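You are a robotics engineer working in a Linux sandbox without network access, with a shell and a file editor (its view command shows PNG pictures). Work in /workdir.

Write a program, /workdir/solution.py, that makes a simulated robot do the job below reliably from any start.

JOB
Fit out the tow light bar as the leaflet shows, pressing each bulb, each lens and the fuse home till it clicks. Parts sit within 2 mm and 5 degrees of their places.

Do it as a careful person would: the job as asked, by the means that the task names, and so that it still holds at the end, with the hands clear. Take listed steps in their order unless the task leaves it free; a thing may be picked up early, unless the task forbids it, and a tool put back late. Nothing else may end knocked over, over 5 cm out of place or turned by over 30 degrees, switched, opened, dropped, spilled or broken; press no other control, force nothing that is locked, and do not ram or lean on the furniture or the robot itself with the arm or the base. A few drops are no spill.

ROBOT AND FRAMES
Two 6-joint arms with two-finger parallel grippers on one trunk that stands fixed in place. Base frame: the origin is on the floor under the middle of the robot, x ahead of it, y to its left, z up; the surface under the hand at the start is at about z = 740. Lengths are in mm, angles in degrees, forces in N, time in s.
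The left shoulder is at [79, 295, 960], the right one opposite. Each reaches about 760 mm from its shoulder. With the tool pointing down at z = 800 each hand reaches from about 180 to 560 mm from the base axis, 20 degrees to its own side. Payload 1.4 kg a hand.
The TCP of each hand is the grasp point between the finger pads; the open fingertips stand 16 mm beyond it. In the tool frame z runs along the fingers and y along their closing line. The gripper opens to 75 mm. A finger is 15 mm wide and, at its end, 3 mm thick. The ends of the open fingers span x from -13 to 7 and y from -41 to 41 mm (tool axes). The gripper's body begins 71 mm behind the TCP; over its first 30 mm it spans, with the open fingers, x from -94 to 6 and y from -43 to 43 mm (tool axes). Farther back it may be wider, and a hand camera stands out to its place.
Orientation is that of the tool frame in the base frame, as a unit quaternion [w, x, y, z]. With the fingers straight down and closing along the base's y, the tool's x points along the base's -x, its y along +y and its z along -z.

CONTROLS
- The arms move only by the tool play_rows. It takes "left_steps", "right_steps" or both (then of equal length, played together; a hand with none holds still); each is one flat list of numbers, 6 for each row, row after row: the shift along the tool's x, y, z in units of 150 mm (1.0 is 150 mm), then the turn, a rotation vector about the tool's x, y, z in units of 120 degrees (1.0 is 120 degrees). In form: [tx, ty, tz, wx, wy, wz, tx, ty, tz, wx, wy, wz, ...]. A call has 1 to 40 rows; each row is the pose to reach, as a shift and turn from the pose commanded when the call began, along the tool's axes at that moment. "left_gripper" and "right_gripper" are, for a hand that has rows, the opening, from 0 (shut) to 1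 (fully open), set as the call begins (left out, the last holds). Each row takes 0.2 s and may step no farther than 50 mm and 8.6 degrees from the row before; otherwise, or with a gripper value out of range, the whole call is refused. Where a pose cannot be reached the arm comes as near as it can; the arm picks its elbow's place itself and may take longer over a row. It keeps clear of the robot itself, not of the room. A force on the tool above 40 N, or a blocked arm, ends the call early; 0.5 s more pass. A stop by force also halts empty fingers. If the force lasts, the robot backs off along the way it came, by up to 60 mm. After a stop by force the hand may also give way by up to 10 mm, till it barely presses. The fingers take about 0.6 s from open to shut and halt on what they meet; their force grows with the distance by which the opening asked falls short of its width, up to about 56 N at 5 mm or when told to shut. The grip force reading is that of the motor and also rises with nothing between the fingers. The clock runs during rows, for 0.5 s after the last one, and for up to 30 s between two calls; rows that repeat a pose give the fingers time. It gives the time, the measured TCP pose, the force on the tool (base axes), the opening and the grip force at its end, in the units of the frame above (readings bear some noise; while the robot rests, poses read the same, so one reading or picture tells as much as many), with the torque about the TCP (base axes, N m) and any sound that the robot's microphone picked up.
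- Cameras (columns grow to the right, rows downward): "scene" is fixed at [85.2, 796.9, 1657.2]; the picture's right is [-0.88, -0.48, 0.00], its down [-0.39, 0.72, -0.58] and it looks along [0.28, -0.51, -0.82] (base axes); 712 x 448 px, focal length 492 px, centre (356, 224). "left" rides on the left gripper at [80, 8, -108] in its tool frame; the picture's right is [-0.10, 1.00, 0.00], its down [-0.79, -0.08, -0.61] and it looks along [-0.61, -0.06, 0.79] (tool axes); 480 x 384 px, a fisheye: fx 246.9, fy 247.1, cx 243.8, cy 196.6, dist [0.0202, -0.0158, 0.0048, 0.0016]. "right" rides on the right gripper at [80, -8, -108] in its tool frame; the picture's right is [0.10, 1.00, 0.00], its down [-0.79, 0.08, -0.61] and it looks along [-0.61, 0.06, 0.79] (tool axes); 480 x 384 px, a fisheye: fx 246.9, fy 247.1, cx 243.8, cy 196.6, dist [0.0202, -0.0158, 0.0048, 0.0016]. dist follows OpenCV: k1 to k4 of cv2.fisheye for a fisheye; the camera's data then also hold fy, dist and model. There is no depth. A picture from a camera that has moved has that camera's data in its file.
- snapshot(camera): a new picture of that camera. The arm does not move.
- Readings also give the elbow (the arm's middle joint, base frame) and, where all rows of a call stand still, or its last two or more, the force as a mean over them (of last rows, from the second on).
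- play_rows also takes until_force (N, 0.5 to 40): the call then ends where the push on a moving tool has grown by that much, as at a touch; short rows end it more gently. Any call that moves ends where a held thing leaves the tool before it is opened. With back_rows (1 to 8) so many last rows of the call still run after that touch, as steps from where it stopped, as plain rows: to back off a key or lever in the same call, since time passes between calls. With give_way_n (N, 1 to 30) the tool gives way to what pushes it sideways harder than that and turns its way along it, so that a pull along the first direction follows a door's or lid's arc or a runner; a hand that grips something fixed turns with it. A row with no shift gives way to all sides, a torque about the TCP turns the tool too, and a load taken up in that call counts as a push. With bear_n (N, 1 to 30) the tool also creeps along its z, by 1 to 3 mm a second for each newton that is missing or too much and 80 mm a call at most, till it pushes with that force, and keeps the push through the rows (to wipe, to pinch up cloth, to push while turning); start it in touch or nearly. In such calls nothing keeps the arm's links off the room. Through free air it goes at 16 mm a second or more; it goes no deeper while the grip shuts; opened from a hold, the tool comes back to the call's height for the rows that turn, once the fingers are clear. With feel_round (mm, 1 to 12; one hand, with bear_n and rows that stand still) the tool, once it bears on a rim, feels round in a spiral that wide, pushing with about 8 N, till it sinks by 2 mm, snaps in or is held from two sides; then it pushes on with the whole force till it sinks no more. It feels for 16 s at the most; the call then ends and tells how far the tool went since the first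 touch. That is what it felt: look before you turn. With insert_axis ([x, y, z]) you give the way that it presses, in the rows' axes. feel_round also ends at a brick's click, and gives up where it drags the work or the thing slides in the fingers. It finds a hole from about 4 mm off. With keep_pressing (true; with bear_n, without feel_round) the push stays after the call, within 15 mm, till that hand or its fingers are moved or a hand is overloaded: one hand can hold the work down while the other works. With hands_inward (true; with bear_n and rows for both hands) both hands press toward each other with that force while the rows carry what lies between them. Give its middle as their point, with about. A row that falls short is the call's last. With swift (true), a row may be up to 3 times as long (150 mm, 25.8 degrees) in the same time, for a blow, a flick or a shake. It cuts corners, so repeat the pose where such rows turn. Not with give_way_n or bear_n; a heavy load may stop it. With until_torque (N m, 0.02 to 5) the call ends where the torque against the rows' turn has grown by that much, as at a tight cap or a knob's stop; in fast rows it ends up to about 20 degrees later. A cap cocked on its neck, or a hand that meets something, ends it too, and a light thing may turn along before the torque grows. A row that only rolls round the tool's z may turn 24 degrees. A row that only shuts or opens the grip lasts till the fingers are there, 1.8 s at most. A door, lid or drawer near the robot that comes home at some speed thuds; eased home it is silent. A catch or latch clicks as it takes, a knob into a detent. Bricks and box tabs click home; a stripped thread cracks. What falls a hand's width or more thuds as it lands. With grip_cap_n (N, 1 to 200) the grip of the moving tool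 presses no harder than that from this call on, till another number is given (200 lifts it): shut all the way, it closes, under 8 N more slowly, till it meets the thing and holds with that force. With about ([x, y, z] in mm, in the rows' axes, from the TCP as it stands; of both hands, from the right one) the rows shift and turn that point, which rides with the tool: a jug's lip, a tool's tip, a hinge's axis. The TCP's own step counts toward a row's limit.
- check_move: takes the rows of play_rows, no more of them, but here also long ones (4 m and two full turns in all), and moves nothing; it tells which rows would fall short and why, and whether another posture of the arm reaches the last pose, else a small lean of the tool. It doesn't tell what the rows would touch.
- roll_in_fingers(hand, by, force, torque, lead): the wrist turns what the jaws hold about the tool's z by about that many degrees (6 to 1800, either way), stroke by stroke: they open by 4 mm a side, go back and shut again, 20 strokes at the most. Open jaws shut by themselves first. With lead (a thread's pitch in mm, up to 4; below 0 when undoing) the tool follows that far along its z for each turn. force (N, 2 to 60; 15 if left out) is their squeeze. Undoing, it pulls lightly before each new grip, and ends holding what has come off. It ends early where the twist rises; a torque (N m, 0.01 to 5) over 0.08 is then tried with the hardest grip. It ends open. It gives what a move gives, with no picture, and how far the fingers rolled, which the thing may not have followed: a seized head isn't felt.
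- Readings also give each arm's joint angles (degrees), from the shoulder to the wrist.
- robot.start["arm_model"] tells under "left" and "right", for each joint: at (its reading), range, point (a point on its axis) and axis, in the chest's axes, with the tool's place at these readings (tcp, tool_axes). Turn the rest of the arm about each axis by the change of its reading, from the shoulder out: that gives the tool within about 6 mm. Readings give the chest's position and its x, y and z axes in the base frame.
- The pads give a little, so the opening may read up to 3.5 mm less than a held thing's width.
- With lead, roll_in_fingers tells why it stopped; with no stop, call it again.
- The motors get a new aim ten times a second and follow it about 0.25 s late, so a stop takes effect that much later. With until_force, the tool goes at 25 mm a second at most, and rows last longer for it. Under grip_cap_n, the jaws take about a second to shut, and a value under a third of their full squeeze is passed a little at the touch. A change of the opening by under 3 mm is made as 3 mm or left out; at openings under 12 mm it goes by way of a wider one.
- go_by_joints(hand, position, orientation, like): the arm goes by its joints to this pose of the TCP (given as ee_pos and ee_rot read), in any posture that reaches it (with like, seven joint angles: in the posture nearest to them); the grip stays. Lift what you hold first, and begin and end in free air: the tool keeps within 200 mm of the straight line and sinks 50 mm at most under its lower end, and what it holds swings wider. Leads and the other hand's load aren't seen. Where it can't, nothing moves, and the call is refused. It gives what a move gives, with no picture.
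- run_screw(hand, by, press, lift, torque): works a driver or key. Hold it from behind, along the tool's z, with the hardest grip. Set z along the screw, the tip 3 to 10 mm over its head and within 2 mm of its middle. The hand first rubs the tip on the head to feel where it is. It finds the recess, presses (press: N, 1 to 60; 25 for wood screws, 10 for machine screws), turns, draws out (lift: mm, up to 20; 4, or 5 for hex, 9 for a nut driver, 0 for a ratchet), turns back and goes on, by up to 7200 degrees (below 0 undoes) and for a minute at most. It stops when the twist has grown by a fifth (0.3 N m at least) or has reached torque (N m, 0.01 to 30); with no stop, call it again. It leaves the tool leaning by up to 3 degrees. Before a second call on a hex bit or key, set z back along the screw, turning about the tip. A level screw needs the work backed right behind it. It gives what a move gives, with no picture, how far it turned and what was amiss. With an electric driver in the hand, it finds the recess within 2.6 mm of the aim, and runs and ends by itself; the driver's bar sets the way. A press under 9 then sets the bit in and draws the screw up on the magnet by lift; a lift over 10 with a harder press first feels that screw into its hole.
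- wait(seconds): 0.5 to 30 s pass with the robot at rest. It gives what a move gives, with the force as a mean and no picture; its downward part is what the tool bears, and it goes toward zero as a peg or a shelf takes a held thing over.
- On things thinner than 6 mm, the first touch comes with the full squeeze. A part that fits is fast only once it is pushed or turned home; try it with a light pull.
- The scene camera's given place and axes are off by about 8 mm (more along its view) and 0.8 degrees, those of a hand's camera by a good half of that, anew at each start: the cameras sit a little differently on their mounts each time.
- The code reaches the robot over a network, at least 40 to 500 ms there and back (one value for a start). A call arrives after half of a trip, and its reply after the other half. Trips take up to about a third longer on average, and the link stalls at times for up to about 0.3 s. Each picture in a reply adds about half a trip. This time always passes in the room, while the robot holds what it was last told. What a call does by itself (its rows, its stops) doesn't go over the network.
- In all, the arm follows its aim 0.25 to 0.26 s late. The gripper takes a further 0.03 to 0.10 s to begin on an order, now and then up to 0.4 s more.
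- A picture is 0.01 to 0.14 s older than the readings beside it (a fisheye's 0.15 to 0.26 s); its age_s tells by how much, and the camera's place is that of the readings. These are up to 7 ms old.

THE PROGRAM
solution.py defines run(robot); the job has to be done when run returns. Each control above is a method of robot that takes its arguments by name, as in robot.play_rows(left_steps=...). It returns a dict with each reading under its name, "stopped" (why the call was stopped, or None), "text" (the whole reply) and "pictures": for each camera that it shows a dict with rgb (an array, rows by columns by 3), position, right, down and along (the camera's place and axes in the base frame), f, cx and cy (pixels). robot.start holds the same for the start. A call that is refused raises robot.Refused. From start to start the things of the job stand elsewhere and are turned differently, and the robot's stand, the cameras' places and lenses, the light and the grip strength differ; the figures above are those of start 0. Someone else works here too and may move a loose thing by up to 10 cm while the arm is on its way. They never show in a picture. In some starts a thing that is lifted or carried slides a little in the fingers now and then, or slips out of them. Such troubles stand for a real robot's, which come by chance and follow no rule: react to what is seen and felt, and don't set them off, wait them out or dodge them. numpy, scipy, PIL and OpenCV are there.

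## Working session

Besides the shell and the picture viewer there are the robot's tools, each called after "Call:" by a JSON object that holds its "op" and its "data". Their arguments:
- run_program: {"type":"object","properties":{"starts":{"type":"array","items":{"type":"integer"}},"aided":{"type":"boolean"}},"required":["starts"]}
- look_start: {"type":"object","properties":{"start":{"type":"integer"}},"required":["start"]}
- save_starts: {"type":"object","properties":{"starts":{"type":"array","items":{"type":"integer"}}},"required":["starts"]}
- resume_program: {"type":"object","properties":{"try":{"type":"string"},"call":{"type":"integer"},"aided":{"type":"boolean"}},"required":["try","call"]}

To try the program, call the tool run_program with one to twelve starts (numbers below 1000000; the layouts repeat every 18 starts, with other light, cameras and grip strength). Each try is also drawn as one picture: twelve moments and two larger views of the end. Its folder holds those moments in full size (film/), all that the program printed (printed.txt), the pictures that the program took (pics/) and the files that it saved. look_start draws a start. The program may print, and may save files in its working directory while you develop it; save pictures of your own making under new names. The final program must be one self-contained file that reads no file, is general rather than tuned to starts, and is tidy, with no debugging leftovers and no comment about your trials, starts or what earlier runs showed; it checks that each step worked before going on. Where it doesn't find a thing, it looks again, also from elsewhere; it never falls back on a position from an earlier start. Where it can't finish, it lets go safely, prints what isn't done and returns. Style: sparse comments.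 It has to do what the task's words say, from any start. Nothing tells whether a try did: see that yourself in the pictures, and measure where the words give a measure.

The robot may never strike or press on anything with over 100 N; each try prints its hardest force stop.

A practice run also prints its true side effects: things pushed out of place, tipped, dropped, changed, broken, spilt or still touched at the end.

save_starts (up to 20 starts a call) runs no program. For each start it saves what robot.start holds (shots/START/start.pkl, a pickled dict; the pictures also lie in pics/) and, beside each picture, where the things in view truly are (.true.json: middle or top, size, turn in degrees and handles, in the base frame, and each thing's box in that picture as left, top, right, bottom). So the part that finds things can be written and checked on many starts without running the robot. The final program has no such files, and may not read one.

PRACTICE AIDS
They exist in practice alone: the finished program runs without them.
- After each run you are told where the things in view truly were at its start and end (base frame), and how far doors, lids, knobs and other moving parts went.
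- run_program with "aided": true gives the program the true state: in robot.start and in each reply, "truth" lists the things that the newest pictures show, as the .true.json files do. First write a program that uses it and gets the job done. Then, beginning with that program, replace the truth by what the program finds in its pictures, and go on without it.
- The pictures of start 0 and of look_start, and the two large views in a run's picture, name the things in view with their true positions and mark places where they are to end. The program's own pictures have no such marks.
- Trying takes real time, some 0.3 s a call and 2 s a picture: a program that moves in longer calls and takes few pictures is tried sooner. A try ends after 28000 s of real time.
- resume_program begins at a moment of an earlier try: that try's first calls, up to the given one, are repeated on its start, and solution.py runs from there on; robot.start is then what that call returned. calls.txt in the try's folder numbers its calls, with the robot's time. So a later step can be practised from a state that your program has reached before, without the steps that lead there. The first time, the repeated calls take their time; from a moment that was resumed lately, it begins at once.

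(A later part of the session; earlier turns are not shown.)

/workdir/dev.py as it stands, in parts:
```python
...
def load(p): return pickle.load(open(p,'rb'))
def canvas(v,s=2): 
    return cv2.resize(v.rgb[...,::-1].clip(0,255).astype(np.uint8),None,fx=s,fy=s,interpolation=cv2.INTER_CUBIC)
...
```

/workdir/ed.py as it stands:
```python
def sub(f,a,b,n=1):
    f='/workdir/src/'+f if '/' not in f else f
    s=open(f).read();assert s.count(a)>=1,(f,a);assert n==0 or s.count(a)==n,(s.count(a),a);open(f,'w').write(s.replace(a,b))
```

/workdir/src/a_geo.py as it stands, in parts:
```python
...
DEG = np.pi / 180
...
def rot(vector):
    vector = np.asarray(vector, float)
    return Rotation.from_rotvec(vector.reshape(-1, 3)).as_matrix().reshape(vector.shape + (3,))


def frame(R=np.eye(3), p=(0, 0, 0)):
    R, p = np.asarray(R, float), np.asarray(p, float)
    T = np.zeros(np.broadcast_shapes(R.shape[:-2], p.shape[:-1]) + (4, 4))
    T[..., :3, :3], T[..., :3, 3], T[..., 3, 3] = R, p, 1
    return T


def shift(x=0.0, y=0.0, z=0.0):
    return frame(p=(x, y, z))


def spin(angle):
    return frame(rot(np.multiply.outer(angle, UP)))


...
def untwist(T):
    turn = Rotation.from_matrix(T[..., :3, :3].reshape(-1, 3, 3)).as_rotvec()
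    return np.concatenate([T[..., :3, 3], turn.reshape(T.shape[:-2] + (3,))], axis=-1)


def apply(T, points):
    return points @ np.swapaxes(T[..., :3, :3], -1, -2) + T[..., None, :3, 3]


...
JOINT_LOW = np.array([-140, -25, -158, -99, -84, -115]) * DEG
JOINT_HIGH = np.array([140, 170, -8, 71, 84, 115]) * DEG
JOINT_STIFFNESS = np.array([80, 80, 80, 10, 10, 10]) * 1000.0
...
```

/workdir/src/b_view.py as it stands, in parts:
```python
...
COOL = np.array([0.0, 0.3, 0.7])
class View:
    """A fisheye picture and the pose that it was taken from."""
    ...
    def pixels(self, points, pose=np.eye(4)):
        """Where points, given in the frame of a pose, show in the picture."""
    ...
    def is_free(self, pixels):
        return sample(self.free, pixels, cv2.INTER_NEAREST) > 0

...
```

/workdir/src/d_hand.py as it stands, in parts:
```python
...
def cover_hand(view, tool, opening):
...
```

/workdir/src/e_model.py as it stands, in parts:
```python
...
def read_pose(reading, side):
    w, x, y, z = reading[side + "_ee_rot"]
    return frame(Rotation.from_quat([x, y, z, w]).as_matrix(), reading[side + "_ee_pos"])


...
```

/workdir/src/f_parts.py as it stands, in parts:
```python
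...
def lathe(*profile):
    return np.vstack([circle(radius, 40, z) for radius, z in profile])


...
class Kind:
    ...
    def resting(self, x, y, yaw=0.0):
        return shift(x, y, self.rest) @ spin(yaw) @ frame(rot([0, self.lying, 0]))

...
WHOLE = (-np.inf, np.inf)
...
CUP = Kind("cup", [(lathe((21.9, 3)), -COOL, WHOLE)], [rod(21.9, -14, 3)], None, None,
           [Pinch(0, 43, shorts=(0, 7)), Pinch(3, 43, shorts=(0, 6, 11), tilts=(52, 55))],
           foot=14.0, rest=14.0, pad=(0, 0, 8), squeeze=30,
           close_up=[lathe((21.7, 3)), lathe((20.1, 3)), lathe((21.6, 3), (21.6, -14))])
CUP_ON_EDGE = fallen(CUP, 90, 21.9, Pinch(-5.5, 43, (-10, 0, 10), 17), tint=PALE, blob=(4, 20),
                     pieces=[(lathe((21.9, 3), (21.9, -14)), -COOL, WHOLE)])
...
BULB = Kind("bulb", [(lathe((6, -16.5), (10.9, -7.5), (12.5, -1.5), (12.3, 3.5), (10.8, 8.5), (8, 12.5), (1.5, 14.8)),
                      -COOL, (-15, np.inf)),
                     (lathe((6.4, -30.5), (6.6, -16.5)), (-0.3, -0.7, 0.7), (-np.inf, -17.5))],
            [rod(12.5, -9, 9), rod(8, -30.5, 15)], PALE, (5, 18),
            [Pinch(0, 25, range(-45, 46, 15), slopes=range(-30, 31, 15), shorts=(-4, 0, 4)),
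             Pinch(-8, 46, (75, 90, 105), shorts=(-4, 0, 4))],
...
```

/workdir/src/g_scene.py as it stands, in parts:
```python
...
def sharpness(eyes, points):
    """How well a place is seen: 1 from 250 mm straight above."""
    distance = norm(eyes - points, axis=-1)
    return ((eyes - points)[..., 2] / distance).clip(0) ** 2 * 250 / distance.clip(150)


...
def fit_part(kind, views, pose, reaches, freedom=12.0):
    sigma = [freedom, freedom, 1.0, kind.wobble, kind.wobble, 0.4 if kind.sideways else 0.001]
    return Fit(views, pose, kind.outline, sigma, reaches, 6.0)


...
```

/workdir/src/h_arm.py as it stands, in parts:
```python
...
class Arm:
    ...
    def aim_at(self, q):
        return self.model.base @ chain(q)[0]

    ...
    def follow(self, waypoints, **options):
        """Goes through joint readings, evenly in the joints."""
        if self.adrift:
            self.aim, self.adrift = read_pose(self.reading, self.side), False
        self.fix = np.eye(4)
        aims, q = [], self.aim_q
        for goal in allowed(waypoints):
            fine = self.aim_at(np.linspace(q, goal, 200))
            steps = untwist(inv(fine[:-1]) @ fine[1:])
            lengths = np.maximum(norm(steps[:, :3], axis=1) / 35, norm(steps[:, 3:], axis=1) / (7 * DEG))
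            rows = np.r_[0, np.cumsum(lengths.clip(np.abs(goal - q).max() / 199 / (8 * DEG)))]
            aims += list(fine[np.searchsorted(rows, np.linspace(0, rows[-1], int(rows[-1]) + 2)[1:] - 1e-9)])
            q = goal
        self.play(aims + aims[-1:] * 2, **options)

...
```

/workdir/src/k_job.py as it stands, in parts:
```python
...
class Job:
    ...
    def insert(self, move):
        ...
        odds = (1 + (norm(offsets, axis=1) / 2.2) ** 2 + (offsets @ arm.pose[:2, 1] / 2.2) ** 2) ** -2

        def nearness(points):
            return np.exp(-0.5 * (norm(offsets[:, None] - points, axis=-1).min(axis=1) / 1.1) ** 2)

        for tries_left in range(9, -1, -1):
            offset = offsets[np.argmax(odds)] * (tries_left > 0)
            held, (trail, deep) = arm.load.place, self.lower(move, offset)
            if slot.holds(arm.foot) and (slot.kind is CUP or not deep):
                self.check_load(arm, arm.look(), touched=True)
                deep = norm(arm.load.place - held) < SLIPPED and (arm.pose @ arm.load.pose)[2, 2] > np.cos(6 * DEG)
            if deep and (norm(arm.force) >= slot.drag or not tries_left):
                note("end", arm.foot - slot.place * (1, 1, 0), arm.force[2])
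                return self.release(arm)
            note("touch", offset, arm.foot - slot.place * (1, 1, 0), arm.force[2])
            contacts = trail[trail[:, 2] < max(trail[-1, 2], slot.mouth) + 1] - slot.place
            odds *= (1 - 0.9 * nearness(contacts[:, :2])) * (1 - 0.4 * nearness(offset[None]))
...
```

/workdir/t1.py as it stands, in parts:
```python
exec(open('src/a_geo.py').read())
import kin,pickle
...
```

```bash
cd /workdir && python - <<'E'
from ed import sub
sub('k_job.py','(slot.kind is CUP or not deep)','(slot.kind in (CUP, BULB) or not deep)')
sub('a_geo.py','JOINT_HIGH = np.array([140, 170, -8, 71, 84, 115])','JOINT_HIGH = np.array([140, 170, -12, 71, 84, 115])')
sub('h_arm.py','''        if self.adrift:
            self.aim, self.adrift = read_pose(self.reading, self.side), False
''','''        lag = untwist(inv(self.aim) @ read_pose(self.reading, self.side))
        if self.adrift or norm(lag[:3]) > 8 or norm(lag[3:]) > 3 * DEG:
            self.aim, self.adrift = read_pose(self.reading, self.side), False
''')
sub('h_arm.py','''            fine = self.aim_at(np.linspace(q, goal, 200))
            steps = untwist(inv(fine[:-1]) @ fine[1:])
            lengths = np.maximum(norm(steps[:, :3], axis=1) / 35, norm(steps[:, 3:], axis=1) / (7 * DEG))
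            rows = np.r_[0, np.cumsum(lengths.clip(np.abs(goal - q).max() / 199 / (8 * DEG)))]
''','''            way = np.linspace(q, goal, 200)
            fine = self.aim_at(way)
            steps, swings = untwist(inv(fine[:-1]) @ fine[1:]), np.abs(way[1] - q)
            lengths = np.max([norm(steps[:, :3], axis=1) / 35, norm(steps[:, 3:], axis=1) / (7 * DEG),
                              6 * swings[2] / np.maximum(-way[1:, 2], 6 * DEG)], axis=0)
            rows = np.r_[0, np.cumsum(lengths.clip(swings.max() / (8 * DEG)))]
''')
E
cat devtail.py; cat x12.py; for s in 401 410 411; do echo == $s; grep -n "MOVE\|TROUBLE\|hover\|DROP\|take" runs/035_start$s/log.txt | cut -c1-130 | head -42; done
```

```text
import pickle, traceback
np.set_printoptions(linewidth=200, suppress=True, precision=1)
class Logged:
    def __init__(s, robot):
        s.robot, s.start, s.Refused, s.log = robot, robot.start, robot.Refused, []
    def __getattr__(s, name):
        def call(**kw):
            if JOBS:
                job = JOBS[0]
                STATES[len(s.log)] = dict(loose=[(p.kind.name, p.pose.copy()) for p in job.scene.loose], base=job.scene.robot_base, rack=job.scene.rack, leaflet=job.scene.leaflet,
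                    **{a.side: dict(pose=a.pose, aim=a.aim.copy(), q=a.q, fix=a.fix.copy(), mount=a.model.mount(), base=a.model.base, values=a.model.values.copy(), guess=a.model.guess.copy(), load=a.load and (a.load.kind.name, a.load.pose.copy())) for a in job.arms})
            try:
                r = getattr(s.robot, name)(**kw)
            except s.Refused as e:
                s.log.append((name, kw, {'refused': str(e)}))
                raise
            s.log.append((name, kw, r))
            return r
        return call
def fmt(w):
    if isinstance(w, (float, np.floating)): return f'{w:.2f}'
    if isinstance(w, (np.ndarray, list)): return '[' + ' '.join(f'{x:.1f}' for x in np.ravel(w)) + ']'
    return str(w)
LINES = []
def note(*words):
    LINES.append(f'{len(ROBOT.log)} ' + ' '.join(map(fmt, words)))
JOBS, STATES = [], {}
_init = Job.__init__
def init(self, robot):
    _init(self, robot); JOBS.append(self)
Job.__init__ = init
_run = run
NOTES = {}
def run(robot):
    global ROBOT
    robot = ROBOT = Logged(robot)
    try:
        _run(robot)
    except Exception:
        print(traceback.format_exc()[-1500:])
    finally:
        pickle.dump((robot.start, robot.log), open('calls.pkl', 'wb'))
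        open('log.txt', 'w').write('\n'.join(LINES) + '\n')
        pickle.dump(NOTES, open('notes.pkl', 'wb'))
        pickle.dump(STATES, open('states.pkl', 'wb'))
def report(trouble):
    note("TROUBLE", trouble)
# experiment: parts are dropped over the bar; strays are recorded and their slots skipped
SAB = dict(plan=None, count={}, dropped=None)
_insert, _advance, _look, _release = Job.insert, Job.advance, Job.look, Job.release
def look(self, arm):
    view = _look(self, arm)
    NOTES.setdefault('views', []).append((len(ROBOT.log), arm.side, view.pose.copy(), arm.pose.copy(), arm.opening))
    return view
def release(self, arm):
    if arm.load.kind is BULB and arm.foot[2] > 30:
        view, pose = arm.look(), inv(SIGHT) @ arm.load.pose
        view.pose = inv(SIGHT) @ arm.model.mount()
        rnd = np.random.default_rng(0)
        score, p = match(view, pose, BULB.details(view, pose), BULB.slack, rnd)
        gains = []
        for angle in (-30, 30):
            guess = frame(rot([0, angle * DEG, 0]) @ p[:3, :3], p[:3, 3])
            gains.append(match(view, guess, BULB.details(view, guess), [PIVOT_SLACK], rnd)[0] - score)
        note("insocket", score, gains, norm((p - pose)[:3, 3]), np.arccos((arm.pose @ SIGHT @ p)[2, 2]) / DEG)
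    _release(self, arm)
def insert(self, move):
    arm, slot = move.arm, move.slot
    if SAB['plan'] is None:
        rnd = SAB['rnd'] = np.random.default_rng(int(abs(arm.robot.start['left_ee_pos'][0] * 10 + arm.robot.start['right_ee_pos'][1] * 70)))
        SAB['plan'] = {'cup': {5}, 'bulb': {3, 4}, 'lens': {2, 3}, 'fuse': {1}}
    rnd, group = SAB['rnd'], slot.kind.name.split()[-1]
    n = SAB['count'][group] = SAB['count'].get(group, 0) + 1
    if n not in SAB['plan'][group]:
        return _insert(self, move)
    self.go(arm, arm.model.joints(move.tool_at(slot.home + HOVER)))
    if rnd.random() < 0.4:
        a = rnd.uniform(100, 260) * DEG
        arm.glide(shift(*rnd.uniform(8, 55) * np.array([np.cos(a), np.sin(a)]), 6) @ move.tool_at(slot.home + HOVER))
    else:
        low = slot.mouth + 4 if slot.kind.width < 50 else slot.home + 35
        arm.glide(shift(*rnd.normal(0, 1.5, 2)) @ move.tool_at(rnd.uniform(low, slot.home + HOVER)))
    note("TROUBLE", "SABOTAGE", slot.name, arm.foot - slot.place * (1, 1, 0))
    SAB['dropped'] = (slot, arm.foot.copy(), len(ROBOT.log))
    arm.grip(arm.opening + 8, 5)
    arm.grip(0, 6)
    self.check_load(arm)
    note("TROUBLE", "still held")
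    raise Trouble("sabotaged")
def advance(self):
    done = _advance(self)
    if SAB['dropped']:
        (slot, foot, call), SAB['dropped'] = SAB['dropped'], None
        slots = self.steps[0]
        def missing(): return len(self.planner.candidates(slots)) < len(slots)
        state = 'done' if done else 'found'
        if not done and missing():
            self.attempt(self.search)
            state = 'missing' if missing() else 'searched'
        note("OUTCOME", slot.name, state)
        NOTES.setdefault('drops', []).append(dict(kind=slot.kind.name, slot=slot.name, foot=foot, first=call, last=len(ROBOT.log), state=state,
            fitted=[(p.kind.name, p.pose.copy()) for p in self.scene.fitted], loose=[(p.kind.name, p.pose.copy()) for p in self.scene.loose]))
        if state == 'missing':
            for others in self.steps:
                others[:] = [s for s in others if norm((s.place - slot.place)[:2]) > 1]
            return True
    return done
Job.insert, Job.advance, Job.look, Job.release = insert, advance, look, release
== 401
30:69 MOVE cup [-190.0 -239.8 14.1] right 0.01 cup 2 20.00
32:71 hover 4.57 71.33
33:71 take [-1.5 0.5 -1.3] 4.57 71.33
47:97 MOVE cup [-209.3 185.5 14.3] right 0.02 cup 3 20.00
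49:99 hover 3.77 60.72
50:99 take [0.4 -1.2 -0.8] 3.77 60.72
63:125 MOVE cup [-187.8 -149.4 14.3] right 0.03 cup 1 20.00
65:127 hover 4.57 71.33
66:127 take [0.8 0.8 -0.9] 4.57 71.33
80:153 MOVE cup [114.5 323.6 13.5] left 0.10 cup 4 24.00
82:156 hover 4.03 61.48
83:156 take [2.1 -0.7 -1.5] 4.03 61.48
98:185 MOVE cup [-260.9 364.4 12.7] left 1.01 cup 5 8.00
100:187 hover 4.66 72.56
101:187 take [1.2 -0.7 0.4] 4.66 72.56
105:198 TROUBLE SABOTAGE cup 5 [-27.7 36.8 110.3]
106:200 TROUBLE lost the cup
112:210 MOVE cup [-86.2 288.0 0.8] left 11.47 [-195.0 180.0 3.0] 4.00
114:212 hover -0.78 0.00
115:212 TROUBLE the cup is no longer there
120:225 MOVE cup [-86.4 289.4 2.1] left 10.05 [-235.0 -160.0 22.9] 54.00
122:228 hover 1.83 34.78
123:228 take [1.0 -1.6 -1.7] 1.83 34.78
128:249 MOVE cup [-28.8 -460.6 14.1] right 1.39 cup 5 40.00
130:253 hover -1.77 0.00
131:253 TROUBLE the cup is no longer there
136:265 MOVE cup [-228.8 -145.3 21.7] right 12.11 [-235.0 80.0 21.9] 4.00
138:267 hover -0.70 0.00
139:267 TROUBLE the cup is no longer there
144:279 TROUBLE no cup is in sight and in reach
163:320 TROUBLE no cup is in sight and in reach
182:362 TROUBLE no cup is in sight and in reach
201:409 TROUBLE no cup is in sight and in reach
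220:452 TROUBLE no cup is in sight and in reach
239:495 TROUBLE no cup is in sight and in reach
258:541 TROUBLE no cup is in sight and in reach
== 410
29:70 MOVE fuse [76.6 -68.9 4.3] right 29.88 [-235.0 -360.0 4.4] 36.00
31:73 hover 2.07 13.85
35:79 take [-0.2 0.1 -0.2] 4.12 29.12
40:101 MOVE cup [-87.7 -253.9 14.9] right 0.03 cup 1 20.00
42:103 hover 3.85 53.63
43:103 take [1.4 0.1 -1.1] 3.85 53.63
58:128 MOVE cup [-237.3 397.6 13.5] left 0.04 cup 5 20.00
60:131 hover 4.14 65.54
61:131 take [2.8 -2.2 -0.2] 4.14 65.54
76:160 MOVE cup [-82.3 244.7 14.0] left 0.27 cup 4 28.00
78:162 hover 4.06 60.58
79:162 take [0.7 0.4 -1.0] 4.06 60.58
100:198 MOVE cup [93.9 337.3 14.0] left 0.87 cup 3 36.00
102:200 hover 4.13 53.21
103:200 take [3.0 0.6 -1.2] 4.13 53.21
122:239 MOVE cup [-281.0 -258.4 14.6] right 0.98 cup 2 24.00
124:244 hover 3.15 47.99
125:244 take [-1.1 -1.1 -0.7] 3.15 47.99
129:254 TROUBLE SABOTAGE cup 2 [-7.0 14.1 113.2]
130:256 TROUBLE lost the cup
136:267 MOVE cup [-70.2 14.9 2.5] left 17.71 [-315.0 -240.0 3.0] 36.00
138:272 hover 1.99 17.57
142:278 take [0.7 1.0 -1.6] 5.28 49.92
147:295 MOVE cup [-315.4 -238.7 2.5] right 1.33 [-135.0 240.0 22.9] 54.00
149:299 hover 2.29 40.87
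150:299 take [-0.7 -0.9 -1.2] 2.29 40.87
153:307 TROUBLE the cup is not between the fingers as it should be
158:322 MOVE cup [-241.4 -229.9 2.1] right 3.62 [-135.0 240.0 22.9] 54.00
160:325 hover 2.94 56.52
161:325 take [0.3 1.6 -1.4] 2.94 56.52
166:348 MOVE cup [-135.0 240.0 21.9] left 9.14 [-315.0 360.0 21.9] 4.00
168:352 hover -0.62 0.00
169:352 TROUBLE the cup is no longer there
174:365 TROUBLE no cup is in sight and in reach
193:408 MOVE cup [-130.8 235.5 21.6] left 11.17 [-315.0 340.0 21.9] 12.00
195:411 hover -0.28 0.00
196:411 TROUBLE the cup is no longer there
201:423 TROUBLE no cup is in sight and in reach
220:464 MOVE cup [-140.4 241.4 21.7] left 14.01 [-315.0 200.0 21.9] 12.00
222:468 hover 0.03 0.00
223:468 TROUBLE the cup is no longer there
228:483 TROUBLE no cup is in sight and in reach
== 411
29:72 MOVE cup [-275.9 137.1 14.4] right 0.16 cup 2 16.00
31:76 hover 3.86 61.90
32:76 take [-0.5 1.7 -0.5] 3.86 61.90
46:103 MOVE cup [-216.4 -240.1 14.6] right 0.22 cup 1 16.00
48:105 hover 4.51 70.48
49:105 take [1.5 0.5 -2.0] 4.51 70.48
62:128 MOVE cup [63.2 -177.8 14.1] right 0.44 cup 3 20.00
64:130 hover 3.20 42.41
65:130 take [-0.3 -0.7 -0.7] 3.20 42.41
79:160 MOVE cup [-40.9 257.0 14.1] left 0.58 cup 4 20.00
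81:164 hover 3.54 50.12
82:164 take [2.0 1.4 0.0] 3.54 50.12
96:191 MOVE cup [148.7 256.1 15.1] left 0.91 cup 5 36.00
98:193 hover 3.88 45.35
99:193 take [1.9 -0.9 -2.3] 3.88 45.35
103:207 TROUBLE SABOTAGE cup 5 [-16.9 -10.2 115.8]
104:209 TROUBLE lost the cup
128:258 MOVE cup [-294.1 71.9 2.6] right 2.41 [-35.0 320.0 22.9] 58.00
130:260 hover 2.48 43.48
131:260 take [-0.7 -1.4 -0.9] 2.48 43.48
136:284 MOVE cup [187.7 -395.6 2.8] right 16.51 [-235.0 240.0 3.0] 52.00
138:287 hover 0.83 0.00
142:293 TROUBLE the cup is no longer there
147:304 TROUBLE no cup is in sight and in reach
166:346 TROUBLE no cup is in sight and in reach
185:392 MOVE cup [-41.0 319.4 21.7] left 11.55 [-235.0 240.0 21.9] 4.00
187:396 hover -0.72 0.00
188:396 TROUBLE the cup is no longer there
193:409 TROUBLE no cup is in sight and in reach
212:451 MOVE cup [186.6 -385.6 14.1] right 11.49 cup 5 48.00
214:454 hover 1.50 0.00
218:461 take [0.0 0.0 0.0] 0.39 0.00
222:472 TROUBLE right arm: stopped in row 14 (right hand): the held thing left the tool; the commanded pose is now the measured on
223:474 TROUBLE lost the cup
228:484 TROUBLE no cup is in sight and in reach
247:529 TROUBLE no cup is in sight and in reach
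266:575 TROUBLE no cup is in sight and in reach
285:620 TROUBLE no cup is in sight and in reach
```

```bash
cd /workdir && cat dev.py | head -60; cat an54.py; cat src/b_view.py
```

```text
import glob,pickle,time,sys
from tools import *
for f in sorted(glob.glob('/workdir/src/[a-y]_*.py')): exec(compile(open(f).read(),f,'exec'))
np.set_printoptions(linewidth=220,suppress=True,precision=2)
def load(p): return pickle.load(open(p,'rb'))
def canvas(v,s=2): 
    return cv2.resize(v.rgb[...,::-1].clip(0,255).astype(np.uint8),None,fx=s,fy=s,interpolation=cv2.INTER_CUBIC)
def dots(im,u,c,s=2,r=1):
    for p in u:
        if np.all(np.abs(p)<2000): cv2.circle(im,(int((p[0]+.5)*s*16-8),int((p[1]+.5)*s*16-8)),int(r*16),c,-1,cv2.LINE_AA,4)
def ortho(v,o,eu,ev,us,vs,res=.25,step=10,T=np.eye(4)):
    U,Vv=np.meshgrid(np.arange(us[0],us[1],res),np.arange(vs[0],vs[1],res))
    P=np.array(o,float)+U[...,None]*np.array(eu)+Vv[...,None]*np.array(ev)
    im=(255*(v.colours(v.pixels(P,T)).clip(0,255)/255)**.7).astype(np.uint8)[...,::-1].copy();ov=im.copy()
    for u in range(-500,500,step):
        x=int(round((u-us[0])/res));y=int(round((u-vs[0])/res))
        if 0<=x<im.shape[1]: cv2.line(ov,(x,0),(x,im.shape[0]),(0,255,255),1);cv2.putText(im,str(u),(x+2,12),0,.35,(255,255,0))
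        if 0<=y<im.shape[0]: cv2.line(ov,(0,y),(im.shape[1],y),(0,255,255),1);cv2.putText(im,str(u),(2,y-2),0,.35,(255,255,0))
    return cv2.addWeighted(im,.8,ov,.2,0)
def survey(run):
    N=load(f'runs/{run}/notes.pkl');V=[]
    for side,q,pic,tool,mount in N['views']:
        v=View(pic,tool@mount);cover_hand(v,tool,75);v.side=side;v.picture=pic;V.append(v)
    return N,V
def mosaic(V,z=0,res=1.,xs=(-520,420),ys=(-700,700)):
    X,Y=np.meshgrid(np.arange(xs[1],xs[0],-res),np.arange(ys[1],ys[0],-res),indexing='ij');P=np.stack([X,Y,0*X+z],-1)
    best=np.zeros(X.shape);im=np.zeros(X.shape+(3,))
    for v in V:
        u=v.pixels(P);d=v.pose[:3,3]-P;w=v.is_free(u)*d[...,2]**2/norm(d,axis=-1)**3
        m=w>best;im[m]=v.colours(u)[m];best=np.maximum(best,w)
    im=im.clip(0,255).astype(np.uint8)[...,::-1].copy()
    for x in range(-500,500,100):
        r=int((xs[1]-x)/res);cv2.line(im,(0,r),(12,r),(0,255,255));cv2.putText(im,str(x),(14,r+4),0,.4,(0,255,255))
    for y in range(-700,700,100):
        c=int((ys[1]-y)/res);cv2.line(im,(c,0),(c,12),(0,255,255));cv2.putText(im,str(y),(c-12,24),0,.4,(0,255,255))
    return im
def true_parts(run,N):
    S=load(f'runs/{run}/calls.pkl')[0];out=[]
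    for t in S['truth']:
        k={'reflector':'cup','push-in':'bulb','amber':'amber lens','red':'red lens','white':'white lens','green':'fuse'}.get(t['name'].split()[0])
        if k: out.append((k,apply(N['base'],np.array([t['centre']]))[0],t['yaw'],t['tilt']))
    return out
RUNS=sorted([p.split('/')[-2] for p in glob.glob('/workdir/runs/01[4-6]_*/notes.pkl')],key=lambda r:int(r.split('start')[1]))
def model(d):
    m=ArmModel.__new__(ArmModel);m.__dict__.update(d);return m
def robot_base(N):
    ms=[model(d) for d in N['models'].values()]
    return shift(*np.mean([(m.tool(q)-m.base@chain(q)[0])[:3,3] for m in ms for q,_,_ in m.sightings],axis=0))
COL={'cup':(255,255,0),'bulb':(255,0,255),'white lens':(255,0,0),'red lens':(0,255,0),'amber lens':(0,0,255),'fuse':(0,255,255)}
import glob, re, sys, numpy as np
np.set_printoptions(precision=1, suppress=True, linewidth=200)
out=[]
for f in sorted(glob.glob('runs/02[2345]_*/log.txt') + glob.glob('runs/03[3-9]_*/log.txt') + glob.glob('runs/04*/log.txt')):
    kind=None;steps=[]
    for l in open(f):
        w=l.split()
        if len(w)<2: continue
        if w[1]=='MOVE': kind=w[2];steps=[];lean=float(w[-1])
        if w[1]=='step':
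            v=[np.array(x.split(),float) for x in re.findall(r'\[(.*?)\]',l)]
            if len(v)==3 and len(v[2])==3: steps.append(np.r_[v[1],v[2]])
        if w[1] in('end','touch'):
            if kind==sys.argv[1] and steps: out.append((f.split('/')[1],w[0],w[1],np.array(steps),lean))
            steps=[]
ends=[o for o in out if o[2]=='end']
m=np.array([np.linalg.norm(o[3][:,3:],axis=1).max() for o in ends])
print(len(ends),np.percentile(m,[25,50,75,90,95,100]))
for o in out:
    if o[2]=='touch' or np.linalg.norm(o[3][:,3:],axis=1).max()>3.5: print(o[0],o[1],o[2],o[4],'z',o[3][:,2],'fz',o[3][:,5],'xy',o[3][-1,:2])


# ------------------------------------------------------------------ vision

GREY = np.array([0.4, 0.45, 0.15])
COOL = np.array([0.0, 0.3, 0.7])


class View:
    """A fisheye picture and the pose that it was taken from."""

    def __init__(self, picture, pose):
        self.rgb = cv2.GaussianBlur(picture["rgb"].astype(np.float32), (0, 0), 0.6)
        self.focal = np.array([picture["f"], picture["fy"]])
        self.centre = np.array([picture["cx"], picture["cy"]])
        self.dist = np.r_[np.asarray(picture["dist"])[::-1], 1.0]
        self.pose = pose
        rows, columns = np.indices(self.rgb.shape[:2])
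        self.free = (np.hypot(columns - self.centre[0], rows - self.centre[1]) < 262).astype(np.uint8)

    def pixels(self, points, pose=np.eye(4)):
        """Where points, given in the frame of a pose, show in the picture."""
        T = inv(self.pose) @ pose
        local = points @ T[:3, :3].T + T[:3, 3]
        off = norm(local[..., :2], axis=-1) + 1e-9
        angle = np.arctan2(off, local[..., 2])
        scale = angle * np.polyval(self.dist, angle ** 2) / off
        return local[..., :2] * scale[..., None] * self.focal + self.centre

    def rays(self, pixels):
        flat = (pixels - self.centre) / self.focal
        bent = norm(flat, axis=-1, keepdims=True) + 1e-9
        angle = bent
        for _ in range(4):
            angle = bent / np.polyval(self.dist, angle ** 2)
        return np.concatenate([flat / bent * np.sin(angle), np.cos(angle)], -1) @ self.pose[:3, :3].T

    def on_level(self, pixels, z):
        rays, eye = self.rays(pixels), self.pose[:3, 3]
        return eye + rays * (z - eye[2]) / np.minimum(rays[..., 2:], -1e-3)

    def eye(self, pose):
        return (inv(pose) @ self.pose[:, 3])[:3]

    def colours(self, pixels):
        return sample(self.rgb, pixels, cv2.INTER_CUBIC)

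    def is_free(self, pixels):
        return sample(self.free, pixels, cv2.INTER_NEAREST) > 0

    def cover(self, points, pose, margin):
        """Marks the convex outline of something in the foreground as hiding what is behind."""
        hull = cv2.convexHull(self.pixels(points, pose).round().astype(np.int32))
        cv2.fillConvexPoly(self.free, hull, 0)
        cv2.polylines(self.free, [hull], True, 0, 2 * margin + 1)


def sample(image, pixels, method):
    grid = pixels.reshape(-1, pixels.shape[-2] if pixels.ndim > 2 else 1, 2).astype(np.float32)
    if not grid.size:
        return np.zeros(pixels.shape[:-1] + image.shape[2:])
    return cv2.remap(image, grid, None, method).reshape(pixels.shape[:-1] + image.shape[2:])


# An edge sample is a row: its point, the direction across it, and the mix of
# red, green and blue that rises in that direction.

def creases(points, tangents, mix, radius=0.0, face=(0, 0, 0)):
    extra = np.r_[mix, radius, face]
    return np.c_[points, tangents, np.tile(extra, (len(points), 1))]


def straight(a, b, n, mix, **more):
    a, b = np.array(a, float), np.array(b, float)
    points = a + (b - a) * (np.arange(n)[:, None] + 0.5) / n
    return creases(points, np.tile(unit(b - a), (n, 1)), mix, **more)


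def round_crease(centre, radius, n, mix, sense=1, bead=0.0):
    ring = circle(1.0, n)
    return creases(centre + radius * ring, sense * np.cross(UP, ring), mix, bead)


def seen_from(eye, table):
    """Edge samples of creases and round beads."""
    points, face = table[:, :3], table[:, 10:13]
    across = unit(np.cross(points - eye, table[:, 3:6]))
    facing = dot(unit(eye - points), face) >= 0.1 * norm(face, axis=1)
    return np.c_[points + across * table[:, 9:10], across, table[:, 6:9]][facing]


def silhouette(eye, points, mix, spacing=2.0):
    """Edge samples round the outline of a convex body."""
    ahead = unit(points.mean(axis=0) - eye)
    across = np.linalg.svd(ahead[None])[2][1:]
    flat = (points - eye) @ across.T / ((points - eye) @ ahead)[:, None]
    hull = points[cv2.convexHull(1000 * flat.astype(np.float32), returnPoints=False).ravel()]
    steps = np.roll(hull, -1, axis=0) - hull
    lengths = norm(np.cross(steps, ahead), axis=1)
    ends = np.cumsum(lengths)
    at = np.arange(spacing / 2, ends[-1], spacing)
    side = np.searchsorted(ends, at)
    found = hull[side] + steps[side] * (1 - (ends[side] - at) / lengths[side])[:, None]
    out = unit(np.cross(found - eye, steps[side]))
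    out *= np.sign(dot(out, found - points.mean(axis=0)))[:, None]
    return np.c_[found, out, np.tile(mix, (len(found), 1))]


def find_edges(view, pose, edges, reach, least):
    """Offsets in pixels to the real edges, their slopes by the pose, and which were found."""
    points, across = edges[:, :3], edges[:, 3:6]
    size = norm(points - view.eye(pose), axis=1, keepdims=True) / view.focal[0]
    steps = np.arange(-reach - 1, reach + 1.01, 0.5)
    lines = view.pixels(points[:, None] + (across * size)[:, None] * steps[:, None], pose)
    profile = dot(view.colours(lines), edges[:, None, 6:9])
    rise, steps = profile[:, 2:] - profile[:, :-2], steps[1:-1]
    best = np.argmax((rise * (1 - 0.3 * np.abs(steps) / reach))[:, 1:-1], axis=1) + 1
    each = np.arange(len(edges))
    before, peak, after = rise[each, best - 1], rise[each, best], rise[each, best + 1]
    offset = steps[best] + 0.25 * (after - before) / np.maximum(2 * peak - before - after, 1e-3)
    found = (peak > least) & (peak >= np.maximum(before, after)) & view.is_free(lines[each, best + 1])
    return np.where(found, offset, 0), np.c_[across, np.cross(points, across)] / size, found


class Fit:
    """Moves a pose till its outline lies on the edges in the views; sigma is its freedom along the outer axes."""

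    def __init__(self, views, pose, outline, sigma, reaches, least=8.0):
        start, axes = pose, np.kron(np.eye(2), pose[:3, :3])
        prior = axes.T @ np.diag(1 / np.square(sigma)) @ axes
        for reach in reaches:
            parts = [find_edges(view, pose, outline(view, pose), reach, least) for view in views]
            offset, slope, found = (np.concatenate(part) for part in zip(*parts))
            offset, slope = offset[found], slope[found]
            drift, step = untwist(inv(start) @ pose), np.zeros(6)
            for scale in np.geomspace(reach / 2, 0.25 + reach / 12, 5):
                weight = 1 / (1 + ((offset - slope @ step) / scale) ** 2) / (0.5 + reach / 4) ** 2
                self.information = slope.T @ (slope * weight[:, None])
                step = np.linalg.solve(self.information + prior, slope.T @ (weight * offset) - prior @ drift)
            pose = pose @ twist(step)
        self.pose = pose
        self.hits = int(np.sum(np.abs(offset - slope @ step) < 0.7))
        self.share = self.hits / max(len(found), 1)


def match(view, pose, edges, sigmas, random):
    """A score, and the likeliest pose near a given one by edges of any colour.

    The first sigma is the usual error along the outer axes; the others are believed if the picture is clear.
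    """
    edges = edges[view.is_free(view.pixels(edges[:, :3], pose))]
    pixel = edges[:, 3:6] * norm(edges[:, :3] - view.eye(pose), axis=1, keepdims=True) / view.focal[0]
    origin, results = shift(*pose[:3, 3]), [(-np.inf, pose)]
    for sigma in sigmas if len(edges) > 10 else ():
        mean, spread = np.zeros(6), np.diag(np.square(sigma))
        for span in (1.2, 0.8, 0.6, 0.6, 0.6):
            trials = random.multivariate_normal(mean, spread, 800)
            poses = origin @ twist(trials) @ inv(origin) @ pose
            outer, inner = (view.colours(view.pixels(apply(poses, edges[:, :3] + way * pixel))) for way in (span, -span))
            contrast = norm(outer - inner, axis=-1) / span
            strength = np.mean(contrast / (contrast + 30), axis=-1)
            score = 100 * strength - 3 * np.log1p(np.sum((trials / sigmas[0]) ** 2, axis=1) / 4)
            best = np.argsort(-score)[:30]
            mean, spread = trials[best].mean(axis=0), 2 * np.cov(trials[best].T)
        results.append((score[best[0]], origin @ twist(mean) @ inv(origin) @ pose))
    return max(results, key=lambda result: result[0])
```

```bash
cd /workdir && cat > an60.py <<'E'
# crops of fallen cups (truth) in the logged views of run 035
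from dev import *
rows=[]
data=[]
for run in sys.argv[1:]:
    start,log=load(f'runs/{run}/calls.pkl'); N=load(f'runs/{run}/notes.pkl'); S=load(f'runs/{run}/states.pkl')
    base=S[max(S)]['base']
    for call,side,pose,tool,opening in N['views']:
        name,kw,r=log[call-1]
        if name!='snapshot': continue
        for t in r.get('truth',[]):
            if t['name'].startswith('reflector') and t['tilt']>30:
                p=apply(base,np.array([t['centre']]))[0]
                v=View(r['pictures'][side],pose); cover_hand(v,tool,opening)
                if sharpness(pose[:3,3],p)>0.25 and v.is_free(v.pixels(p[None]))[0]:
                    data.append(dict(run=run,call=call,picture=r['pictures'][side],pose=pose,tool=tool,opening=opening,p=p,yaw=t['yaw'],tilt=t['tilt'],state=S[call-1]))
    del log
pickle.dump(data,open('fallen_cups.pkl','wb'))
for d in data: print(d['run'],d['call'],d['p'],d['yaw'],d['tilt'],round(float(sharpness(d['pose'][:3,3],d['p'])),2))
E
ls -la runs/035_start401/calls.pkl; python an60.py 035_start401 035_start410 035_start411 035_start402 035_start403 035_start404 035_start405 035_start407 035_start409 | awk '{print}' | tail -80
```

```text
-rw-r--r-- 1 agent agent 115088347 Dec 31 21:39 runs/035_start401/calls.pkl
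035_start403 359 [-111.82  -31.41   26.59] -118.0 180 0.61
035_start403 361 [-111.82  -31.41   26.59] -118.0 180 0.52
035_start403 363 [-111.82  -31.41   26.59] -118.0 180 0.68
035_start403 365 [-111.82  -31.41   26.59] -118.0 180 0.37
035_start403 372 [-111.82  -31.41   26.59] -118.0 180 0.56
035_start403 402 [-111.82  -31.41   26.59] -118.0 180 0.29
035_start403 406 [-111.82  -31.41   26.59] -118.0 180 0.84
035_start403 408 [-111.82  -31.41   26.59] -118.0 180 0.98
035_start403 410 [-111.82  -31.41   26.59] -118.0 180 0.75
035_start403 413 [-111.82  -31.41   26.59] -118.0 180 0.81
035_start403 424 [-8.82  1.59 91.59] -58.0 175 0.35
035_start403 431 [-0.82 -1.41 47.59] -49.0 180 0.81
035_start403 464 [-0.82 -1.41 47.59] -49.0 180 0.36
035_start403 523 [-0.82 -1.41 47.59] -49.0 180 0.36
035_start403 577 [-0.82 -1.41 47.59] -49.0 180 0.76
035_start403 585 [-0.82 -1.41 47.59] -49.0 180 0.48
035_start403 587 [-0.82 -1.41 47.59] -49.0 180 0.57
035_start403 589 [-0.82 -1.41 47.59] -49.0 180 0.36
035_start403 591 [-0.82 -1.41 47.59] -49.0 180 0.67
035_start403 593 [-0.82 -1.41 47.59] -49.0 180 0.47
035_start403 595 [-0.82 -1.41 47.59] -49.0 180 0.83
035_start403 597 [-0.82 -1.41 47.59] -49.0 180 0.36
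035_start403 648 [-0.82 -1.41 47.59] -49.0 180 0.4
035_start403 651 [-0.82 -1.41 47.59] -49.0 180 0.36
035_start403 653 [-0.82 -1.41 47.59] -49.0 180 0.56
035_start403 655 [-0.82 -1.41 47.59] -49.0 180 0.54
035_start403 662 [-0.82 -1.41 47.59] -49.0 180 0.6
035_start403 666 [-0.82 -1.41 47.59] -49.0 180 0.31
035_start403 690 [-0.82 -1.41 47.59] -49.0 180 0.27
035_start403 692 [-0.82 -1.41 47.59] -49.0 180 0.53
035_start403 757 [-0.82 -1.41 47.59] -49.0 180 0.62
035_start403 820 [-0.82 -1.41 47.59] -49.0 180 0.56
035_start403 847 [-0.82 -1.41 47.59] -49.0 180 0.48
035_start403 865 [-0.82 -1.41 47.59] -49.0 180 0.58
035_start403 898 [-0.82 -1.41 47.59] -49.0 180 0.57
035_start403 931 [-0.82 -1.41 47.59] -49.0 180 0.35
035_start403 956 [-0.82 -1.41 47.59] -49.0 180 0.34
035_start403 975 [-0.82 -1.41 47.59] -49.0 180 0.38
035_start403 988 [-0.82 -1.41 47.59] -49.0 180 0.37
035_start403 992 [-0.82 -1.41 47.59] -49.0 180 0.86
035_start403 995 [-0.82 -1.41 47.59] -49.0 180 0.37
035_start403 1036 [-0.82 -1.41 47.59] -49.0 180 0.51
035_start403 1050 [-0.82 -1.41 47.59] -49.0 180 0.42
035_start403 1070 [-0.82 -1.41 47.59] -49.0 180 0.43
035_start403 1074 [-0.82 -1.41 47.59] -49.0 180 0.46
035_start403 1078 [-0.82 -1.41 47.59] -49.0 180 0.57
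035_start403 1080 [-0.82 -1.41 47.59] -49.0 180 0.42
035_start403 1099 [-0.82 -1.41 47.59] -49.0 180 0.26
035_start403 1101 [-0.82 -1.41 47.59] -49.0 180 0.42
035_start403 1103 [-0.82 -1.41 47.59] -49.0 180 0.61
035_start403 1107 [-0.82 -1.41 47.59] -49.0 180 0.44
035_start404 413 [-0.16 84.73 84.64] -63.0 32 0.38
035_start404 483 [ 4.84 81.73 54.64] -66.0 34 0.8
035_start404 484 [ 4.84 81.73 54.64] -66.0 34 0.8
035_start404 486 [ 4.84 81.73 54.64] -66.0 34 0.52
035_start404 488 [ 4.84 81.73 54.64] -66.0 34 0.78
035_start404 491 [ 4.84 81.73 54.64] -66.0 34 0.92
035_start404 493 [ 4.84 81.73 54.64] -66.0 34 0.77
035_start407 234 [-155.82  -62.31    9.09] 159.0 180 0.93
035_start407 237 [-155.82  -62.31    9.09] 159.0 180 0.66
035_start407 239 [-155.82  -62.31    9.09] 159.0 180 0.82
035_start407 241 [-155.82  -62.31    9.09] 159.0 180 1.07
035_start407 246 [-155.82  -62.31    9.09] 159.0 180 0.78
035_start407 248 [-155.82  -62.31    9.09] 159.0 180 0.59
035_start407 250 [-155.82  -62.31    9.09] 159.0 180 0.85
035_start407 252 [-155.82  -62.31    9.09] 159.0 180 0.8
035_start407 255 [-155.82  -62.31    9.09] 159.0 180 0.93
035_start407 264 [-276.82  238.69   79.09] -116.0 179 0.8
035_start407 272 [-276.82  238.69    9.09] -116.0 180 0.93
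035_start407 276 [-276.82  238.69    9.09] -116.0 180 1.15
035_start409 257 [ 8.45 85.6  49.81] 150.0 31 0.63
035_start409 258 [ 8.45 85.6  49.81] 150.0 31 0.63
035_start409 260 [ 8.45 85.6  49.81] 150.0 31 0.76
035_start409 262 [ 8.45 85.6  49.81] 150.0 31 0.61
035_start409 264 [ 8.45 85.6  49.81] 150.0 31 0.53
035_start409 266 [ 8.45 85.6  49.81] 150.0 31 0.49
035_start409 268 [ 8.45 85.6  49.81] 150.0 31 0.51
035_start409 270 [ 8.45 85.6  49.81] 150.0 31 0.68
035_start409 272 [ 8.45 85.6  49.81] 150.0 31 0.47
035_start409 274 [ 8.45 85.6  49.81] 150.0 31 0.71
```

```bash
cd /workdir && cat > an61.py <<'E'
from dev import *
data=[d for d in load('fallen_cups.pkl') if 70<d['tilt']<110]
tiles=[]
for d in data[::max(1,len(data)//24)][:24]:
    v=View(d['picture'],d['pose']); cover_hand(v,d['tool'],d['opening'])
    pose=CUP_ON_EDGE.resting(0,0,0)
    u=v.pixels(d['p'][None])[0]
    im=canvas(v,3)
    x,y=(u*3).astype(int); pad=cv2.copyMakeBorder(im,120,120,120,120,0)
    t=pad[y:y+240,x:x+240].copy()
    cv2.putText(t,f"{d['run'][-3:]} {d['call']} y{d['yaw']:.0f} t{d['tilt']}",(2,12),0,.45,(0,255,255))
    tiles.append(t)
while len(tiles)%6: tiles.append(0*tiles[0])
cv2.imwrite('v/edge.png',np.vstack([np.hstack(tiles[i:i+6]) for i in range(0,len(tiles),6)]))
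print(len(data))
for d in data[::max(1,len(data)//24)][:24]: print(d['run'],d['call'],d['p'],d['yaw'],d['tilt'])
E
python an61.py
```

```text
121
035_start401 249 [-236.27 -145.83   17.89] 0.0 90
035_start401 276 [-236.27 -145.83   17.89] 0.0 90
035_start401 347 [-236.27 -145.83   17.89] 0.0 90
035_start401 409 [-236.27 -145.83   17.89] 0.0 90
035_start401 452 [-236.27 -145.83   17.89] 0.0 90
035_start401 537 [-236.27 -145.83   17.89] 0.0 90
035_start401 583 [-236.27 -145.83   17.89] 0.0 90
035_start410 362 [-140.35  230.08   19.48] -30.0 90
035_start410 374 [-140.35  230.08   19.48] -30.0 90
035_start410 416 [-140.35  230.08   19.48] -30.0 90
035_start410 431 [-140.35  230.08   19.48] -30.0 90
035_start410 480 [-140.35  230.08   19.48] -30.0 90
035_start410 499 [-140.35  230.08   19.48] -30.0 90
035_start410 540 [-140.35  230.08   19.48] -30.0 90
035_start410 572 [-140.35  230.08   19.48] -30.0 90
035_start411 311 [-33.41 323.95  16.79] 150.0 90
035_start411 324 [-33.41 323.95  16.79] 150.0 90
035_start411 364 [-33.41 323.95  16.79] 150.0 90
035_start411 406 [-33.41 323.95  16.79] 150.0 90
035_start411 420 [-33.41 323.95  16.79] 150.0 90
035_start411 495 [-33.41 323.95  16.79] 150.0 90
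035_start411 543 [-33.41 323.95  16.79] 150.0 90
035_start411 582 [-33.41 323.95  16.79] 150.0 90
035_start411 596 [-33.41 323.95  16.79] 150.0 90
```

View /workdir/v/edge.png

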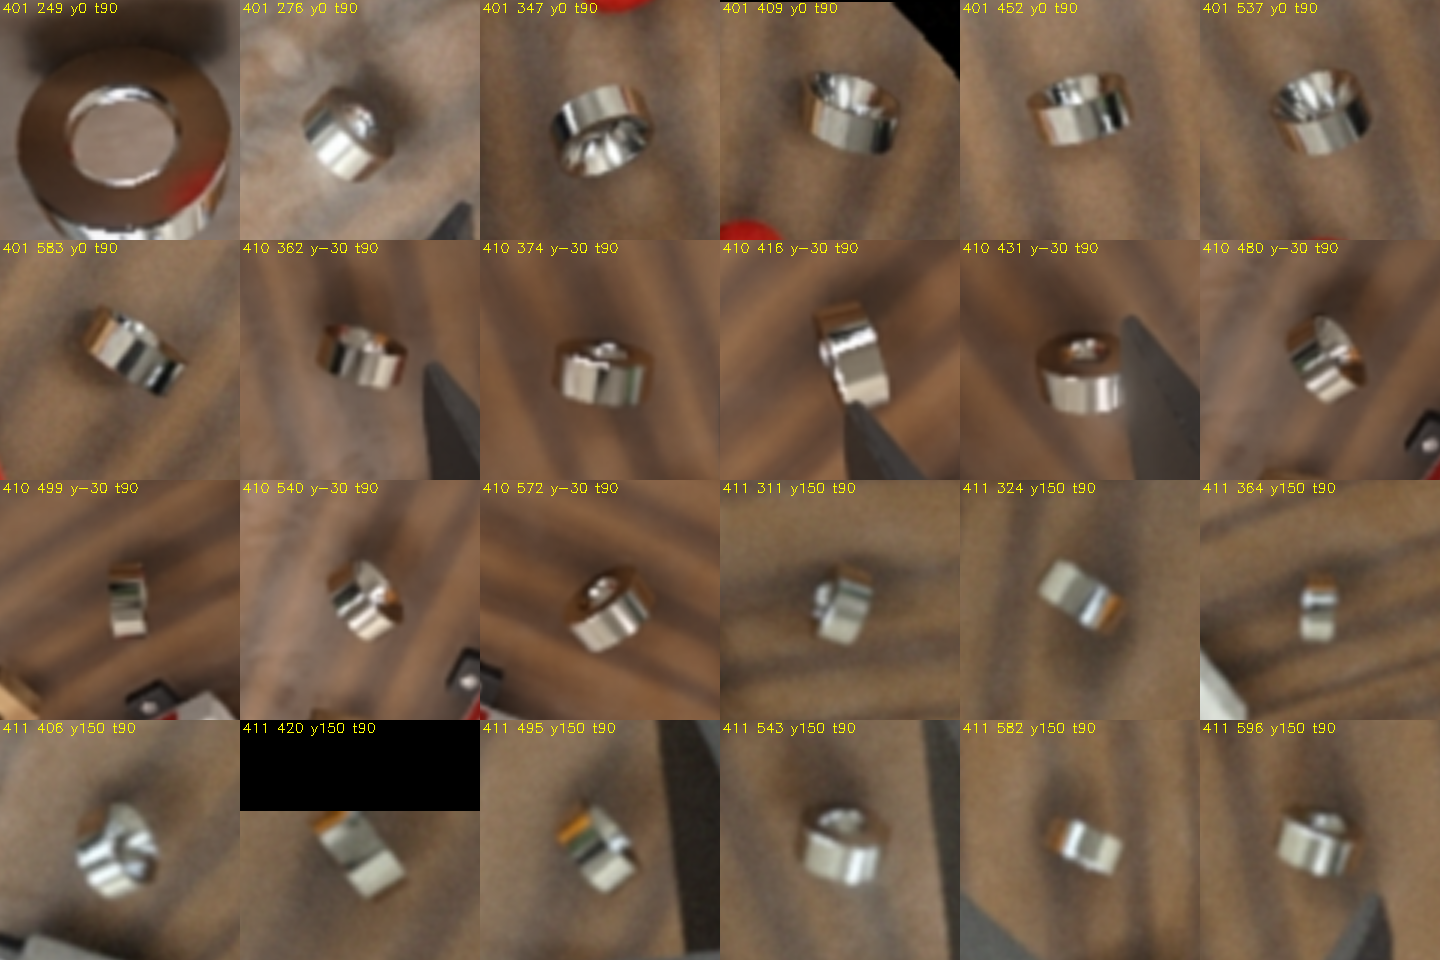

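```bash
cd /workdir && cat > an62.py <<'E'
from dev import *
data=[d for d in load('fallen_cups.pkl') if 70<d['tilt']<110 and d['p'][2]<30]
V=[]
for d in data:
    v=View(d['picture'],d['pose']); cover_hand(v,d['tool'],d['opening']); V.append(v)
def trial(cut,mix,r=21.7):
    ring=lathe((r,3),(r,-14)); kind=replace(CUP_ON_EDGE,pieces=[(ring[ring[:,0]<cut],np.array(mix),WHOLE)])
    out={}
    for d,v in list(zip(data,V))[::2]:
        yaw=d['yaw']*DEG
        best=max((fit_part(kind,[v],shift(*d['p'][:2],21.9)@spin(yaw+k*np.pi/2)@frame(rot([0,np.pi/2,0]))@shift(z=5.5),(7,4,2.5,2)) for k in (0,1)),key=lambda f:f.hits)
        c=(best.pose@(0,0,-5.5,1))[:3]
        out.setdefault(d['run'],[]).append(np.r_[best.share,c[:2],np.arctan2(*best.pose[1::-1,2])/DEG%180])
    s=''
    for k,a in out.items():
        a=np.array(a); e=norm(a[:,1:3]-np.median(a[:,1:3],axis=0),axis=1); y=np.abs((a[:,3]-np.median(a[:,3])+90)%180-90)
        s+=f" | share {np.percentile(a[:,0],20):.2f} {np.median(a[:,0]):.2f} err {np.median(e):.1f} {np.percentile(e,85):.1f} yaw {np.median(y):.0f} {np.percentile(y,85):.0f}"
    print(cut,mix,s)
trial(99,tuple(-COOL))
for cut in (0,-6,-11,-14):
    for mix in ((0,-.3,-.7),(.5,-.2,-.8),(.8,0,-1)):
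        trial(cut,mix)
E
python an62.py
```

```text
99 (np.float64(-0.0), np.float64(-0.3), np.float64(-0.7))  | share 0.26 0.32 err 4.0 7.2 yaw 4 79 | share 0.25 0.31 err 4.6 8.5 yaw 7 81 | share 0.30 0.35 err 2.0 8.3 yaw 3 9
0 (0, -0.3, -0.7)  | share 0.26 0.32 err 6.3 9.9 yaw 75 87 | share 0.28 0.32 err 2.9 7.8 yaw 10 83 | share 0.26 0.33 err 3.7 7.9 yaw 25 80
0 (0.5, -0.2, -0.8)  | share 0.24 0.30 err 6.1 8.3 yaw 66 82 | share 0.24 0.31 err 2.8 8.8 yaw 14 84 | share 0.25 0.33 err 3.4 7.4 yaw 18 82
0 (0.8, 0, -1)  | share 0.24 0.31 err 3.8 9.5 yaw 9 84 | share 0.25 0.27 err 5.9 8.1 yaw 5 84 | share 0.24 0.31 err 2.3 7.4 yaw 7 82
-6 (0, -0.3, -0.7)  | share 0.28 0.37 err 3.8 7.6 yaw 19 84 | share 0.30 0.39 err 4.6 7.3 yaw 10 78 | share 0.29 0.37 err 3.9 6.5 yaw 8 83
-6 (0.5, -0.2, -0.8)  | share 0.24 0.31 err 3.8 8.2 yaw 79 86 | share 0.27 0.34 err 4.4 4.9 yaw 6 80 | share 0.26 0.35 err 4.4 6.4 yaw 7 83
-6 (0.8, 0, -1)  | share 0.22 0.29 err 4.0 7.9 yaw 15 79 | share 0.26 0.32 err 4.0 10.1 yaw 6 85 | share 0.26 0.33 err 3.0 6.8 yaw 4 78
-11 (0, -0.3, -0.7)  | share 0.32 0.42 err 4.6 7.4 yaw 9 84 | share 0.34 0.42 err 2.2 4.4 yaw 3 73 | share 0.36 0.45 err 2.5 5.5 yaw 3 44
-11 (0.5, -0.2, -0.8)  | share 0.29 0.37 err 3.9 8.1 yaw 4 60 | share 0.33 0.41 err 2.3 4.3 yaw 3 73 | share 0.34 0.38 err 2.5 5.6 yaw 4 74
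-11 (0.8, 0, -1)  | share 0.30 0.33 err 2.9 9.2 yaw 6 87 | share 0.30 0.38 err 3.1 4.2 yaw 3 10 | share 0.29 0.38 err 2.4 6.0 yaw 3 38
-14 (0, -0.3, -0.7)  | share 0.34 0.38 err 4.2 8.9 yaw 5 83 | share 0.45 0.53 err 1.4 4.6 yaw 4 11 | share 0.41 0.52 err 1.9 5.5 yaw 3 4
-14 (0.5, -0.2, -0.8)  | share 0.25 0.34 err 4.2 9.1 yaw 4 83 | share 0.39 0.48 err 1.6 4.3 yaw 3 7 | share 0.44 0.53 err 1.8 5.1 yaw 2 4
-14 (0.8, 0, -1)  | share 0.31 0.36 err 4.2 6.6 yaw 6 84 | share 0.39 0.46 err 1.4 4.6 yaw 3 7 | share 0.39 0.48 err 2.2 4.7 yaw 2 6
```

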